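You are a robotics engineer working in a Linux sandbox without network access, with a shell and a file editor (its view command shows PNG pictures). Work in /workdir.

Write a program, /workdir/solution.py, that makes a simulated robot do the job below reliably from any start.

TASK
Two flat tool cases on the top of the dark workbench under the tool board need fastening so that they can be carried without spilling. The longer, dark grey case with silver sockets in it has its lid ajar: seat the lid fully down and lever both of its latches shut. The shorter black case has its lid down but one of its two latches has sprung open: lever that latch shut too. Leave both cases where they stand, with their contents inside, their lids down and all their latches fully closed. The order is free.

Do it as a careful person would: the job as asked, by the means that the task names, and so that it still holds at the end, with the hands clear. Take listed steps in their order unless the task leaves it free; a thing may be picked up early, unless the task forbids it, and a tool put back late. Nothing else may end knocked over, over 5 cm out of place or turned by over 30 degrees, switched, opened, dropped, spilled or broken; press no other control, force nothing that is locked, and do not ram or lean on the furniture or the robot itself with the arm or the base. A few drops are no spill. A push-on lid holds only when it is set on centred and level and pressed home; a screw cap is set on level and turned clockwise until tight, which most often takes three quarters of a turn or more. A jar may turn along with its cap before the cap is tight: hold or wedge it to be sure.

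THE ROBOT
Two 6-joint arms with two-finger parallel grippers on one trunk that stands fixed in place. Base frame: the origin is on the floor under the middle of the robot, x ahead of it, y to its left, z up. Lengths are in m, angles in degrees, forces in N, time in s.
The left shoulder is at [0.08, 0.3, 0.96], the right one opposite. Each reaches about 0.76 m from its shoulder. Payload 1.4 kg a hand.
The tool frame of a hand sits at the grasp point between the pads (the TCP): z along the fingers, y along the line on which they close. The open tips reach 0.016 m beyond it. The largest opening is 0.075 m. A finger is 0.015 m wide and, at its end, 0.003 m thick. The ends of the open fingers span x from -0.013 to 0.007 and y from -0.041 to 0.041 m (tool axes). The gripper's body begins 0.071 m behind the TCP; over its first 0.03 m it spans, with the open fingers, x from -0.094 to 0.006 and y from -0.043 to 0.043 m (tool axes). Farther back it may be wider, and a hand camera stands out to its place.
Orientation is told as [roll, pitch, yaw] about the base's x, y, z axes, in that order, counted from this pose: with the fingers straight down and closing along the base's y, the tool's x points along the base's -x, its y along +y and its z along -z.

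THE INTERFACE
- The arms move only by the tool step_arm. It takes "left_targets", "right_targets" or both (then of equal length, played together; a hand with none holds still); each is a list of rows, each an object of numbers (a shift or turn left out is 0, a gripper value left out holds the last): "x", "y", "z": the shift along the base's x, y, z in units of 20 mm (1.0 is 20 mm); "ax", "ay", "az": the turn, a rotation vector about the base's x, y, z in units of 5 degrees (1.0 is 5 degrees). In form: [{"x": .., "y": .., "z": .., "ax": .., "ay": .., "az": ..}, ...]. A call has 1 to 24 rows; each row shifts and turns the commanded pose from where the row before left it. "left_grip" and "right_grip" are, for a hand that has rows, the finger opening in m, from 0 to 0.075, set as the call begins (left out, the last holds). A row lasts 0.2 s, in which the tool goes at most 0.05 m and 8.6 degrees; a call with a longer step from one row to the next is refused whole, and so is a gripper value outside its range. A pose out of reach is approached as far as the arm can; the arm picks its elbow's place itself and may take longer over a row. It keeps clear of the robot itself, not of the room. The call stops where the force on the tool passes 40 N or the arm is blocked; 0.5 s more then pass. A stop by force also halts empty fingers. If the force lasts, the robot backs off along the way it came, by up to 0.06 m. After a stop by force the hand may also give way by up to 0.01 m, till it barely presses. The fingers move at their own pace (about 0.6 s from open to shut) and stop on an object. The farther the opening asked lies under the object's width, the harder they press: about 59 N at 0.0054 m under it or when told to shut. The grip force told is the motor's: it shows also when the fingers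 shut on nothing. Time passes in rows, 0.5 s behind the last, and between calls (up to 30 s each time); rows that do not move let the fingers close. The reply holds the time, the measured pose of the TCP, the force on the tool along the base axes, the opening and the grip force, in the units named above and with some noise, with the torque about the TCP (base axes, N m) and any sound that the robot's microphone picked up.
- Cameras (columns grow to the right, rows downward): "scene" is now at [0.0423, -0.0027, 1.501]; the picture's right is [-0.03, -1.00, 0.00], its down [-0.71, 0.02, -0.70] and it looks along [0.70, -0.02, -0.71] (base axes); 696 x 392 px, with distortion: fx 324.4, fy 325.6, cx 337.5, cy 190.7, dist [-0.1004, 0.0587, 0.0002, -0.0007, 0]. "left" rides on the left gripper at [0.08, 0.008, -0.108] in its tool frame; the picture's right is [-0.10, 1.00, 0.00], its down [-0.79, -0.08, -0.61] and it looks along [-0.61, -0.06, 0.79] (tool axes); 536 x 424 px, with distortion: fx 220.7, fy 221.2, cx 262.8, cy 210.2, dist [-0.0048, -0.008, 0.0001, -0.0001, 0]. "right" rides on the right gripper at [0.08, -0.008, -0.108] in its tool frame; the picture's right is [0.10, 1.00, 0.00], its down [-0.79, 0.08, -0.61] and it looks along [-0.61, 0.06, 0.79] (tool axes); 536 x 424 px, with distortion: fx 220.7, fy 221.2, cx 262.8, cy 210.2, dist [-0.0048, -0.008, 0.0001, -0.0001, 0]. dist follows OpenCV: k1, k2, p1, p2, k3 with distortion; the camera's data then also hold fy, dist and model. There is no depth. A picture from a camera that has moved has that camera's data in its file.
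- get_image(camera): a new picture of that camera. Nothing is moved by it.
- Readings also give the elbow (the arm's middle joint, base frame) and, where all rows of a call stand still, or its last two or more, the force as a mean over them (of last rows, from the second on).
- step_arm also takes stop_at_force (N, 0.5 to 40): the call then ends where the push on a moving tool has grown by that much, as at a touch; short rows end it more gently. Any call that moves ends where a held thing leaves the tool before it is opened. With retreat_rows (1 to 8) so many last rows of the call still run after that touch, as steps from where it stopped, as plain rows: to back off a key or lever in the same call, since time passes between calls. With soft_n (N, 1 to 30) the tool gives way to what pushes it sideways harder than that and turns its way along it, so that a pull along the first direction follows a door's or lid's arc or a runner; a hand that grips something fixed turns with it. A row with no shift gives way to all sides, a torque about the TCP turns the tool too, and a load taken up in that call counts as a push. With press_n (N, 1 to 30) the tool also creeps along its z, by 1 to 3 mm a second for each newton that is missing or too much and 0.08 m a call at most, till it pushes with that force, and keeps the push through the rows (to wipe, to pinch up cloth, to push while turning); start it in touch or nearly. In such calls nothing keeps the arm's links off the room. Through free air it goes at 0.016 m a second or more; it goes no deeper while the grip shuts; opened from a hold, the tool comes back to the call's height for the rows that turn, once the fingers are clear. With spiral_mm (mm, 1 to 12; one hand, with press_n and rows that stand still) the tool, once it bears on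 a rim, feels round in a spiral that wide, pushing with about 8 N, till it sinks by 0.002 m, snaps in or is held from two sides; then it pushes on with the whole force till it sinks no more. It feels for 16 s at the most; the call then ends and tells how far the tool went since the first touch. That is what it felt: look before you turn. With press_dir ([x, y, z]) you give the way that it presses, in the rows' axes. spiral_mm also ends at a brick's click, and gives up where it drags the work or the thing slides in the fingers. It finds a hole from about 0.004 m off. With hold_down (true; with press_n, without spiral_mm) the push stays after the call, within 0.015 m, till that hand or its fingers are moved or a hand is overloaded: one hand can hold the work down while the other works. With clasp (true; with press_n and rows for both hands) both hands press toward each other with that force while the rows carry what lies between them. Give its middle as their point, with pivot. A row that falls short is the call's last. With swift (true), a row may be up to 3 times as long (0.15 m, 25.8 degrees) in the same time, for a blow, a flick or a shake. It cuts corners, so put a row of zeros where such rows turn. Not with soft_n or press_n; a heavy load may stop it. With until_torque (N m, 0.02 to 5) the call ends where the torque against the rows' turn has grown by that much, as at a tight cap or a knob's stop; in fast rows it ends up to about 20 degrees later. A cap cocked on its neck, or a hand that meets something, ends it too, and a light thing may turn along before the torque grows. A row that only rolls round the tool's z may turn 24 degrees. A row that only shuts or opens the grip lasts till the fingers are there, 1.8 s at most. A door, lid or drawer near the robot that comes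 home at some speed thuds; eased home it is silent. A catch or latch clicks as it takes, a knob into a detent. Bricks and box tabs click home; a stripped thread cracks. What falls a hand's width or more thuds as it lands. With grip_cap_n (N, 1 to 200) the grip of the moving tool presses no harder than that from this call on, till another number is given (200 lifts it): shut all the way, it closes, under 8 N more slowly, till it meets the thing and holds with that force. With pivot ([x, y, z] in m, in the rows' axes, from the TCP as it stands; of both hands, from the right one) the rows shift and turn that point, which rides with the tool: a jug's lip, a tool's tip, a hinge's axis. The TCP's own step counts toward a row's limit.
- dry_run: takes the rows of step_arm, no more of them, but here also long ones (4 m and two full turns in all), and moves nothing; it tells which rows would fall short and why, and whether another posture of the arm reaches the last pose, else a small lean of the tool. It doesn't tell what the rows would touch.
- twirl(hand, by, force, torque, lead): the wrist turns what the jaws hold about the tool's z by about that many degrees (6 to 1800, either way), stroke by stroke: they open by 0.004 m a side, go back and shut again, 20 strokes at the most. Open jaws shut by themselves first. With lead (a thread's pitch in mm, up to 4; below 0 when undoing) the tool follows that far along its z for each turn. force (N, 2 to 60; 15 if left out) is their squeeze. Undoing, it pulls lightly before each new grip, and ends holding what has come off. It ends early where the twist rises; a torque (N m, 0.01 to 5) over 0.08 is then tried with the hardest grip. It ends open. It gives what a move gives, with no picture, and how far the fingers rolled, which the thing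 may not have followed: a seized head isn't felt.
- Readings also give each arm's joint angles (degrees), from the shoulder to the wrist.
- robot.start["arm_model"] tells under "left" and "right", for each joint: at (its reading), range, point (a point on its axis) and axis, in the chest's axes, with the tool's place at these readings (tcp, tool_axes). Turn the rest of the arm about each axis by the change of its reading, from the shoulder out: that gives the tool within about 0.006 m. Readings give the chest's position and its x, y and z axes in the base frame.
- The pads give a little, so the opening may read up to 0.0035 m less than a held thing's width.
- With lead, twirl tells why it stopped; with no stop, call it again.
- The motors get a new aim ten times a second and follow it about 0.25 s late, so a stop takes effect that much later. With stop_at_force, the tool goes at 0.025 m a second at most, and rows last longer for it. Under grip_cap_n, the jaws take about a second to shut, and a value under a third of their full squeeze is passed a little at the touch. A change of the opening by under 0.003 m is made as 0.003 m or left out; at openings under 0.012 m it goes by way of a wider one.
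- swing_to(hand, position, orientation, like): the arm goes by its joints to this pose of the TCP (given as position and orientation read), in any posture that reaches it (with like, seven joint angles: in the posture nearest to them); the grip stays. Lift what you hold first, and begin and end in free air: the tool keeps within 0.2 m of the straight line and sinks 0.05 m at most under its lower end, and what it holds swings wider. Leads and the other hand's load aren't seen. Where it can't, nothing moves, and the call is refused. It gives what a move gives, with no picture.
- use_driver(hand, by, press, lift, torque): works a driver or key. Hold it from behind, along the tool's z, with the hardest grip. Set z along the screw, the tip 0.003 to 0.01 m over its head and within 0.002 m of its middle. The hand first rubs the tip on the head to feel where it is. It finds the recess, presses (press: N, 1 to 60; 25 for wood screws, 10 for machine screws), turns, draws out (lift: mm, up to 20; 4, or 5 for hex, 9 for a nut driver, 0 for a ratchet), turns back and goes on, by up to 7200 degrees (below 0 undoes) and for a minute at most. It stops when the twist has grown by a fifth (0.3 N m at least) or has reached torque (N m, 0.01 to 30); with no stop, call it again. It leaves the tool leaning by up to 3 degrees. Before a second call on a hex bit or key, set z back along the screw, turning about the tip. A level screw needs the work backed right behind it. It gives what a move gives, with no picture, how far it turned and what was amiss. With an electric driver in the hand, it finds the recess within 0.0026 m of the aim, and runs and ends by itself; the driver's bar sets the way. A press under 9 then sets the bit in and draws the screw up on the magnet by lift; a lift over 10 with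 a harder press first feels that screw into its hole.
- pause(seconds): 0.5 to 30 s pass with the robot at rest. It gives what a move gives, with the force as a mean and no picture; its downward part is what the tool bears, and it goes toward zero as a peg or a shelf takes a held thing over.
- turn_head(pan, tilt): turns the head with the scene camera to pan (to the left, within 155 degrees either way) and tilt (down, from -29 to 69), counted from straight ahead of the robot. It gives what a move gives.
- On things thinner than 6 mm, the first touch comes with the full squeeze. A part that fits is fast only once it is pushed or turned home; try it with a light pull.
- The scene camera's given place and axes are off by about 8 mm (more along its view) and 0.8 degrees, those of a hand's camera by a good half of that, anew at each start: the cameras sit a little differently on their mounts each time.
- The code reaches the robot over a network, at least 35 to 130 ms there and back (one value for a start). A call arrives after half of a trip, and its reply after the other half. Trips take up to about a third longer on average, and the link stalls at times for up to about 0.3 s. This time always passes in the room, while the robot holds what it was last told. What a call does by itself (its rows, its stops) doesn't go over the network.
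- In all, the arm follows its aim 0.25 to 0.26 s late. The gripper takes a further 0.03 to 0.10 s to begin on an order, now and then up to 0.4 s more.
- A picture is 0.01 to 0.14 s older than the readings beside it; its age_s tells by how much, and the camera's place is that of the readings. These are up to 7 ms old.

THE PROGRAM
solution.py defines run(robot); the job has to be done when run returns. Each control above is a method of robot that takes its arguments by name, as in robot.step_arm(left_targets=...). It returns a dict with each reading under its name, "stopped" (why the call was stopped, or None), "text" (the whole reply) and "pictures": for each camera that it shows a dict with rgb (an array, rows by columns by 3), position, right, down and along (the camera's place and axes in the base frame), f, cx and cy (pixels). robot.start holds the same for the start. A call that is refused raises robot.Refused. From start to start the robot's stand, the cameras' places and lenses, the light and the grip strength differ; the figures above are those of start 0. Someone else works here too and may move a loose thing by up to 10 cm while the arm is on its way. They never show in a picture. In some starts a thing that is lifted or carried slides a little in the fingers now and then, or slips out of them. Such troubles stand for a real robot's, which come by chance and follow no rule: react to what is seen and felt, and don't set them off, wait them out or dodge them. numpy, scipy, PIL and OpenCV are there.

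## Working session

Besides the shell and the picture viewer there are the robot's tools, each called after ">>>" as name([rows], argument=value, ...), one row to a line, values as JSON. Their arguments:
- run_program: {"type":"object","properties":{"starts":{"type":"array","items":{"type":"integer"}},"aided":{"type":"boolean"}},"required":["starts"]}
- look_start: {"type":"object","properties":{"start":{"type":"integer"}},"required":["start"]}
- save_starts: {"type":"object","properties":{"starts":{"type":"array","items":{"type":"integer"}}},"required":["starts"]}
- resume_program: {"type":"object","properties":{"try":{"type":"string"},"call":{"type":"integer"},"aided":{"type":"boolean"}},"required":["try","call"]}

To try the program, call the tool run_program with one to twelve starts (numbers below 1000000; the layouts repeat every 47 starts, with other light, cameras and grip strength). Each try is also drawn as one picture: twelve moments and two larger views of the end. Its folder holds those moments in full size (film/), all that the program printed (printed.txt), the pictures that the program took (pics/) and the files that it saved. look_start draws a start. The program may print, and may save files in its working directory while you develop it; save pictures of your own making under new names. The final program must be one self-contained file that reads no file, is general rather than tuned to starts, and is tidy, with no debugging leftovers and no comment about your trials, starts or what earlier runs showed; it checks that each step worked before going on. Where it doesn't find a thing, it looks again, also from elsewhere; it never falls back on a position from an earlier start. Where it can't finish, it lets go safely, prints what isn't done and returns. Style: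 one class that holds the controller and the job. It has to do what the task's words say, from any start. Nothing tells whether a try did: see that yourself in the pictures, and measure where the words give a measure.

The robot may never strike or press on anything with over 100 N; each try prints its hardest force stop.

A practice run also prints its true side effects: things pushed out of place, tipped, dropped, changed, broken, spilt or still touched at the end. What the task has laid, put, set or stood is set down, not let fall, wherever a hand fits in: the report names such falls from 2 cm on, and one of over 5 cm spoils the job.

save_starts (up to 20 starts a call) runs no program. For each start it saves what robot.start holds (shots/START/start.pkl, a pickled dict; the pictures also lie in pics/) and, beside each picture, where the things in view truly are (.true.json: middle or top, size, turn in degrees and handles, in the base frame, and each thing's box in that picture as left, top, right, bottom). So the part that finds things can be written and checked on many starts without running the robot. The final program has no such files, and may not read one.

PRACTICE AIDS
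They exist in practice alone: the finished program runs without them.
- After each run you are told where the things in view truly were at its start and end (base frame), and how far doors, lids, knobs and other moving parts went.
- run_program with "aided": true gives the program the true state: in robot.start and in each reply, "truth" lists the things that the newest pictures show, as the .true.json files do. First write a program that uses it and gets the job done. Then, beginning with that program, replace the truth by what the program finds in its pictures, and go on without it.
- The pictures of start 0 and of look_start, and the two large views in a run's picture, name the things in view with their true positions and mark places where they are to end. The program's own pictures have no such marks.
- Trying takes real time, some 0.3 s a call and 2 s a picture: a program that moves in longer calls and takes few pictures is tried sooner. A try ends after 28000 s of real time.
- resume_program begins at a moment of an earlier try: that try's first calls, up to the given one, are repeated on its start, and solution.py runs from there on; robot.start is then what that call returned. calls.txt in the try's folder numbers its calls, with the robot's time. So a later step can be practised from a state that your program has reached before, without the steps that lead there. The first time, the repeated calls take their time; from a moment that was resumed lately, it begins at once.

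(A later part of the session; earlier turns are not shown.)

```bash
cd /workdir && cat p2.py
```

```text
def reach_of(x, y, z, degrees):
    """Half ranges for a search: shifts in mm, and turns in degrees (one value, or about x, y and z)."""
    return np.r_[np.array([x, y, z]) * MM, np.radians(degrees) * np.ones(3)]


# ---------------------------------------------------------------- the controller and the job

class Setback(Exception):
    """A step did not work; the hand is withdrawn and the step is tried anew."""


class CaseFastener:
    WIDE_OPEN = 0.075
    STRADDLE = 0.06      # the opening that goes round a raised latch
    STROKES = ((-20, 16), (-14, 21), (-10.5, 23), (-7.5, 24))  # where the fingertip's strokes end (mm from the pin)
    NOSE_UP = 10.0       # degrees by which the fingers point up as they pinch the latch
    TWISTS = (15, 18.5, 22)  # degrees by which the hand then has turned, pull by pull
    GAP = -8.5           # the height (mm from the pin) at which the lower pad passes between bench and latch
    LOW = 22.0           # degrees: a latch that leans out more is raised before it is pinched
    LEANS = (0.105, 0.12)  # how far under the hand its aim lies while it bears down on a latch, try by try
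    SHUT = (2.5, 20, 20)  # the largest angles that read as shut: lid, latches
    TRIES = 2

    def __init__(self, robot):
        self.robot = robot
        self.now = dict(robot.start)
        self.aim = {hand: self.pose(hand) for hand in HANDS}
        self.mount = {}
        self.cases = {}
        self.loose = {}
        self.at_work = None
        self.clicked = False

    # ------------------------------------------------------------ moving

    def call(self, control, **arguments):
        reply = getattr(self.robot, control)(**arguments)
        self.now.update(reply)
        self.clicked |= "click" in reply["text"]
        return reply

    def pose(self, hand):
        rotation = Rotation.from_euler("xyz", self.now[f"{hand}_orientation"], degrees=True).as_matrix()
        return frame(rotation @ pointing(down=90), self.now[f"{hand}_position"])

    def opening(self, hand):
        return self.now[f"{hand}_gripper_width"]

    def move(self, hand, *aims, stride=0.03, wait=0, grip=None, pressing=False):
        """Leads the hand's aim along straight lines. A hand that is pressing may end up blocked, which unloads it."""
        rows = []
        for start, aim in zip((self.aim[hand],) + aims, aims):
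            way = difference(aim, start)
            count = int(max(np.linalg.norm(way[:3]) / stride, np.linalg.norm(way[3:]) / np.radians(7))) + 1
            step = way / count / np.repeat([0.02, np.radians(5)], 3)
            rows += [dict(zip(("x", "y", "z", "ax", "ay", "az"), map(float, step)))] * count
        rows += [{"x": 0.0}] * wait
        for first in range(0, len(rows), 24):
            arguments = {f"{hand}_targets": rows[first:first + 24]}
            if grip is not None:
                arguments[f"{hand}_grip"] = grip
            reply = self.call("step_arm", **arguments)
            if reply["stopped"] or "out of reach" in reply["text"]:
                self.aim[hand] = self.pose(hand)
                if reply["stopped"] and not (pressing and "blocked" in reply["stopped"]):
                    raise Setback(f"the {hand} arm was stopped: {reply['stopped']}")
                return
        self.aim[hand] = aims[-1]

    def steer(self, hand, goal, within=(2, 2, 3), stride=0.02, tries=4, grip=None):
        """Brings the hand itself to the goal, though its soft joints leave it off its aim.

        within gives the tolerances in mm. An axis with an infinite one is left alone, and then so are the turns.
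        """
        tolerance = np.r_[np.array(within) * MM, [np.radians(1.5) if np.isfinite(within).all() else np.inf] * 3]
        for attempt in range(tries):
            error = difference(goal, self.pose(hand)) * np.isfinite(tolerance)
            if (np.abs(error) < tolerance).all() and (attempt or grip is None):
                return
            self.move(hand, stepped(self.aim[hand], error * (0.8 if attempt else 1)), stride=stride, grip=grip)
            if self.aim[hand][0, 3] - self.pose(hand)[0, 3] > 0.012:
                raise Setback(f"something is in the {hand} hand's way")

    def shift(self, hand, way, stride=0.008, **options):
        self.move(hand, stepped(self.aim[hand], np.r_[way, np.zeros(3)]), stride=stride, **options)

    def park(self, hand):
        """Takes the hand back, clear of the bench and of the head's view."""
        side = 1 if hand == "left" else -1
        goal = frame(pointing(down=30), (0.38, side * 0.33, 1.05))
        here = self.pose(hand)
        dip = max(np.degrees(np.arcsin(here[2, 2])) + 8, 0)
        self.move(hand, frame(turn(Y, dip) @ here[:3, :3], here[:3, 3] - X * np.clip(here[0, 3] - goal[0, 3], 0, 0.08)))
        self.move(hand, goal, stride=0.04, grip=self.WIDE_OPEN)

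    def bent(self, hand, point, force, torque, lean):
        """The aim that lies lean away and makes the arm's springy joints exert such a force at point, and such a torque."""
        model = self.robot.start["arm_model"][hand]
        link = frame(np.array(self.now["chest axes"]).T, self.now["chest position"])
        joints = []
        for at, centre, axis, angle in zip(model["at"], model["point"], model["axis"], self.now[f"{hand}_joint angles"]):
            joints.append((apply(link, centre), link[:3, :3] @ axis))
            link = link @ swing(centre, axis, angle - at)
        bends = np.array([axis @ (np.cross(point - centre, force) + torque) for centre, axis in joints]) / JOINT_STIFFNESS
        shift = sum(bend * np.cross(axis, point - centre) for bend, (centre, axis) in zip(bends, joints))
        aim = self.pose(hand)
        for bend, (centre, axis) in reversed(list(zip(bends * lean / np.linalg.norm(shift), joints))):
            aim = swing(centre, axis, np.degrees(bend)) @ aim
        return aim

    # ------------------------------------------------------------ looking

    def view(self, camera):
        return make_view(self.call("get_image", camera=camera)["pictures"][camera])

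    def find(self, view, name):
        """The case as the head's camera shows it, or None."""
        length, depth, angles = CASES[name]
        case = dict(length=length, depth=depth, angles=np.array(angles, float), edges=case_edges,
                    pose=frame(origin=(0.65, 0, 1.07)))
        others = [other for other_name, other in self.cases.items() if other_name != name]
        reach = reach_of(200, 450, 80, (0, 0, 15))
        if name in self.cases:
            case, reach = dict(self.cases[name], neighbours=()), reach_of(120, 120, 10, (0, 0, 15))
        elif others:
            case["pose"][2, 3], reach[2] = others[0]["pose"][2, 3], 0.02
        spread = np.r_[0.03, 0.03, reach[2] / 2, 0.02, 0.02, 0.1, [1e-4] * 3]
        fits = [refine(view, start, start, spread)
                for state in lid_states(case) for start in search(view, state, reach, count=40000, keep=8, gap=3.5)]
        fits = [found for found in fits if found["match"] > 0.35 and not any(overlap(found, other) for other in others)]
        return max(fits, key=lambda found: found["match"] + found["contrast"], default=None)

    def locate(self, name):
        """Looks for the case with the head, turning it if need be."""
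        for pan, tilt in ((None, None), (0, 38), (25, 38), (-25, 38)):
            if pan is not None:
                self.call("turn_head", pan=pan, tilt=tilt)
            case = self.find(self.view("scene"), name)
            if case:
                case = self.cases[name] = dict(case, angles=self.cases.get(name, case)["angles"])
                return dict(case, neighbours=[dict(other, pose=np.linalg.inv(case["pose"]) @ other["pose"])
                                              for other in self.cases.values() if other is not case])
        raise Setback("it is not to be seen")

    def hand_view(self, hand):
        """A view from the hand. The first one shows, by the fingers, where the camera truly sits."""
        view, tool = self.view(hand), self.pose(hand)
        if hand not in self.mount:
            view["camera"] = np.linalg.inv(tool) @ view["camera"]
            gripper = dict(pose=frame(), angles=np.zeros(3), opening=self.opening(hand), edges=finger_edges)
            gripper = fit(view, gripper, reach_of(12, 12, 12, 0.3), count=2500, gap=3)
            if gripper["match"] < 0.55:
                raise Setback(f"the {hand} camera does not show its fingers clearly")
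            self.mount[hand] = np.linalg.inv(gripper["pose"]) @ view["camera"]
        view["camera"] = tool @ self.mount[hand]
        mask_gripper(view, tool, self.opening(hand))
        return view

    def look(self, hand, case, reach, parts=()):
        """The case as the hand sees it, with the angles of the given parts read anew."""
        view = self.hand_view(hand)
        case = max((fit(view, state, reach, count=14000, keep=6) for state in lid_states(case)), key=lambda found: found["match"])
        for part in parts:
            angle = read_lid(view, case) if part == LID else read_latch(view, case, part)
            changed, case = abs(angle - case["angles"][part]) > 6, with_angle(case, part, angle)
            if changed:
                case = fit(view, case, np.minimum(reach, reach_of(8, 8, 8, 3)))
        if case["match"] < (0.42 if reach[0] < 0.01 else 0.52):
            raise Setback(f"the {hand} hand does not see it clearly")
        return case

    def face(self, name, share, back=0.0):
        """Brings the nearer hand before the case, a share of its length left of its middle, and looks at all of it."""
        case = self.locate(name)
        spot = apply(case["pose"], [0, share * case["length"] * MM, 0])
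        hand = self.at_work = "left" if spot[1] > 0.02 else "right"
        level = frame(turn(Z, heading(case)), spot)
        self.steer(hand, level @ frame(pointing(down=5), (-0.125 - back, 0, 0.065)), (8, 8, 8), 0.04, grip=self.WIDE_OPEN)
        case = self.look(hand, case, reach_of(35, 35, 45, 4), (LID, LEFT_LATCH, RIGHT_LATCH))
        self.cases[name]["angles"] = case["angles"]
        return hand, case

    # ------------------------------------------------------------ the lid

    def press_lid(self, hand, case):
        """Presses the lid down with the shut fingers, following its front edge so that the case stays put."""
        side = 1 if hand == "left" else -1
        rotation = pointing(8, -20 * side, 90 * side)

        def above_edge(angle, height):
            edge = turn(Y, angle) @ [LID_RADIUS - case["depth"], 0, HEIGHT - SEAM - LID_RADIUS]
            tip = edge + [case["depth"] + 18, side * 0.17 * case["length"], SEAM + LID_RADIUS + height]
            return case["pose"] @ frame(rotation, tip * MM - rotation[:, 2] * TIP * MM)

        angle = case["angles"][LID]
        ready = above_edge(angle, 35)
        self.move(hand, stepped(ready, np.r_[-0.11 * case["pose"][:3, 0], np.zeros(3)]), grip=0.0)
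        self.steer(hand, ready, (4, 6, 10))
        offset = difference(self.aim[hand], self.pose(hand)) * [1, 1, 0, 0, 0, 0]
        for angle, height, back in ((angle, 0, 0), (0, -5, 3), (0, -35, 3), (0, 35, 9)):
            aim = stepped(above_edge(angle, height), offset - np.r_[back * MM * X, np.zeros(3)])
            self.move(hand, aim, stride=0.004 if height <= 0 else 0.015, pressing=True)

    # ------------------------------------------------------------ a latch

    def fingertip_at(self, case, latch, x, z, opening=STRADDLE):
        """The level hand's pose, its fingers one over the other, that puts the lower pad's tip at x, z (mm from the pin)."""
        place = np.array([x - TIP, 0, z]) * MM + Z * opening / 2
        return pin_frame(case, latch) @ frame(pointing(roll=90 * latch_side(latch)), place)

    def fingertip(self, hand, case, latch):
        """Where the lower pad's tip is (mm from the pin)."""
        tool = np.linalg.inv(pin_frame(case, latch)) @ self.pose(hand)
        tips = apply(tool, [[0, side * self.opening(hand) / 2, TIP * MM] for side in (1, -1)]) / MM
        return tips[np.argmin(tips[:, 2])]

    def set_height(self, hand, case, latch, z, narrowest):
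        """Brings the lower fingertip to a height by the jaws, which move more finely than the arm."""
        for _ in range(2):
            short = (z - self.fingertip(hand, case, latch)[2]) * MM
            opening = float(np.clip(self.opening(hand) - 2 * short, narrowest, self.WIDE_OPEN))
            if abs(opening - self.opening(hand)) > 0.003:
                self.move(hand, self.aim[hand], wait=1, grip=opening)

    def look_at_latch(self, hand, case, latch, distance, reach):
        self.steer(hand, self.fingertip_at(case, latch, -distance, -7), (5, 5, 10), tries=2, grip=self.STRADDLE)
        return self.look(hand, case, reach, (latch,))

    def raise_latch(self, hand, case, latch):
        """Swings the latch up in strokes of the lower finger, which the closing jaws lift; a push would slide the case."""
        angle = np.radians(case["angles"][latch])
        strokes = [(x, z) for x, z in self.STROKES if x * np.cos(angle) + z * np.sin(angle) > LATCH_FACE]
        for number, (x, z) in enumerate(strokes):
            if number == 0:
                self.steer(hand, self.fingertip_at(case, latch, x - 18, z - 24, self.WIDE_OPEN), (3, 3, 3), grip=self.WIDE_OPEN)
            self.steer(hand, self.fingertip_at(case, latch, x, z - 24, self.WIDE_OPEN), (1, 3, 6), 0.008, grip=self.WIDE_OPEN)
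            self.set_height(hand, case, latch, z, 0.014)
        return with_angle(case, latch, RAISED)

    def come_before(self, hand, case, latch):
        """Brings the lower fingertip before the gap under the raised latch, and looks from there."""
        if self.fingertip(hand, case, latch)[0] < -15:
            self.steer(hand, self.fingertip_at(case, latch, -12, -2), (2, 3, 6), 0.008, grip=self.STRADDLE)
        self.steer(hand, self.fingertip_at(case, latch, -12, self.GAP), (np.inf, 3, 4), 0.008, tries=3, grip=self.STRADDLE)
        return self.look(hand, case, reach_of(8, 8, 6, (2, 2, 5)), (latch,))

    def slide_in(self, hand, case, latch, height):
        """Advances the lower finger at this height to the case's wall; tells whether it got past the bench's edge."""
        for _ in range(9):
            self.set_height(hand, case, latch, height, 0.046)
            x, y, z = self.fingertip(hand, case, latch)
            if x > 0:
                return True
            if self.aim[hand][0, 3] - self.pose(hand)[0, 3] > 0.012:
                break
            step = np.clip([2 - x, -0.5 * y, 0.5 * (height - z)], -4, 4)
            self.shift(hand, case["pose"][:3, :3] @ step * MM)
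        self.shift(hand, -0.01 * case["pose"][:3, 0])
        return False

    def straddle(self, hand, case, latch):
        """Puts the lower finger into the gap between bench and latch, and so the upper one over the latch."""
        height = self.GAP
        for _ in range(4):
            passed = self.slide_in(hand, case, latch, height)
            case = self.look(hand, case, reach_of(6, 5, 5, 2))
            x, y, z = self.fingertip(hand, case, latch)
            if -0.5 < x < 6 and -15 < z < -3 and abs(y) < 12:
                return case
            if not passed:
                height += 2.5
            elif x < -3:
                height -= 2
        raise Setback("the fingers did not get round the latch")

    def pinch(self, hand, case, latch):
        """Tilts the fingers up about as far as the latch leans, and shuts them on it without lifting the case."""
        pin, here = pin_frame(case, latch), self.pose(hand)
        tip = self.fingertip(hand, case, latch)
        tilt = self.NOSE_UP - np.degrees(np.arcsin(here[:3, 2] @ pin[:3, 2]))
        way = difference(swing(apply(pin, tip * MM), pin[:3, 1], -tilt) @ here, here)
        way[2] += here[2, 3] - self.aim[hand][2, 3] - self.opening(hand) / 2 + (2 - tip[2]) * MM
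        self.move(hand, stepped(self.aim[hand], way), stride=0.006)
        self.move(hand, self.aim[hand], wait=1, grip=0.044)
        for _ in range(3):
            short = 3.5 - self.fingertip(hand, case, latch)[0]
            if short > 0.7 and self.aim[hand][0, 3] - self.pose(hand)[0, 3] < 0.007:
                self.shift(hand, pin[:3, 0] * min(short + 0.5, 4) * MM)
        self.move(hand, self.aim[hand], wait=4, grip=0.0)
        if not 0.027 < self.opening(hand) < 0.038:
            raise Setback("the fingers did not take the latch")

    def lever(self, hand, case, latch, lean):
        """Turns the pinched latch about its pin till it clicks, bearing down so that the case does not tip."""
        pin, axis, taken = pin_frame(case, latch)[:3, 3], case["pose"][:3, 1], self.pose(hand)
        for goal in self.TWISTS:
            if self.clicked:
                break
            twist = max(goal - np.degrees(difference(self.pose(hand), taken)[3:] @ axis), 2)
            aim = self.bent(hand, pin, -3.0 * Z, 1.5 * axis, lean)
            centre = pin - Z * lean / 5  # the aim's wrist lies lower than the true one, and so must its pivot
            turned = [swing(centre, axis, part) @ aim for part in np.linspace(0, twist, int(twist / 1.5) + 2)]
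            self.move(hand, *turned, stride=0.015, pressing=True)
        self.move(hand, stepped(self.pose(hand), np.r_[0, 0, -0.012, 0, 0, 0]), stride=0.015)

    def let_go(self, hand):
        """Opens the hand and draws it straight back."""
        self.move(hand, self.aim[hand], wait=2, grip=self.STRADDLE)
        self.shift(hand, -0.03 * self.pose(hand)[:3, 2] * [1, 1, 0])

    def shut_latch(self, name, latch):
        hand, case = self.face(name, latch_side(latch) * PIN_SHARE)
        self.move(hand, self.fingertip_at(case, latch, -110, -9), stride=0.04, grip=self.STRADDLE)
        case = self.look_at_latch(hand, case, latch, 55, reach_of(10, 12, 12, 3))
        for lean in self.LEANS:
            for _ in range(3):
                if case["angles"][latch] > self.LOW:
                    case = self.raise_latch(hand, case, latch)
                case = self.come_before(hand, case, latch)
                if case["angles"][latch] <= self.LOW:
                    break
            else:
                raise Setback("the latch does not come up")
            if not self.clicked:
                case = self.straddle(hand, case, latch)
                self.pinch(hand, case, latch)
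                self.lever(hand, case, latch, lean)
            self.let_go(hand)
            case = self.look_at_latch(hand, with_angle(case, latch, 0 if self.clicked else RAISED), latch, 30, reach_of(12, 8, 8, 4))
            if self.clicked:
                return
        raise Setback("the latch does not click home")

    # ------------------------------------------------------------ the job

    def attempt(self, name, step, *arguments):
        """Does one step and withdraws the hand; tells whether the step went through."""
        try:
            step(name, *arguments)
            return True
        except (Setback, self.robot.Refused) as setback:
            print(f"{name}: {setback}")
            if self.at_work:
                self.move(self.at_work, self.pose(self.at_work), stride=0.015)
                self.let_go(self.at_work)
            return False
        finally:
            if self.at_work:
                self.park(self.at_work)
                self.at_work = None

    def inspect(self, name):
        """Looks the case over, and presses its lid down if that stands open."""
        hand, case = self.face(name, 0.0)
        if case["angles"][LID] > self.SHUT[LID]:
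            self.press_lid(hand, case)
            self.park(hand)
            hand, case = self.face(name, 0.0)
        self.loose.setdefault(name, set()).discard(LID)
        self.loose[name] |= {part for part in range(3) if case["angles"][part] > self.SHUT[part]}

    def fasten(self, name):
        """Works on what is loose on the case; tells whether a last look then shows all of it shut."""
        for _ in range(self.TRIES):
            if not self.attempt(name, self.inspect) or LID in self.loose[name]:
                continue
            if not self.loose[name]:
                return True
            for latch in sorted(self.loose[name]):
                self.clicked = False
                self.attempt(name, self.shut_latch, latch)
                if self.clicked:
                    self.cases[name]["angles"][latch] = 0
                    self.loose[name].discard(latch)
        return self.attempt(name, self.inspect) and not self.loose[name]

    def run(self):
        for hand in HANDS:
            self.park(hand)
        for name in CASES:
            self.attempt(name, self.locate)
        for name in CASES:
            if not self.fasten(name):
                parts = ", ".join(PART_NAMES[part] for part in sorted(self.loose.get(name, ())))
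                print(f"Not done: the {name} is not seen to be fastened" + (f" ({parts})." if parts else "."))


def run(robot):
    CaseFastener(robot).run()
```

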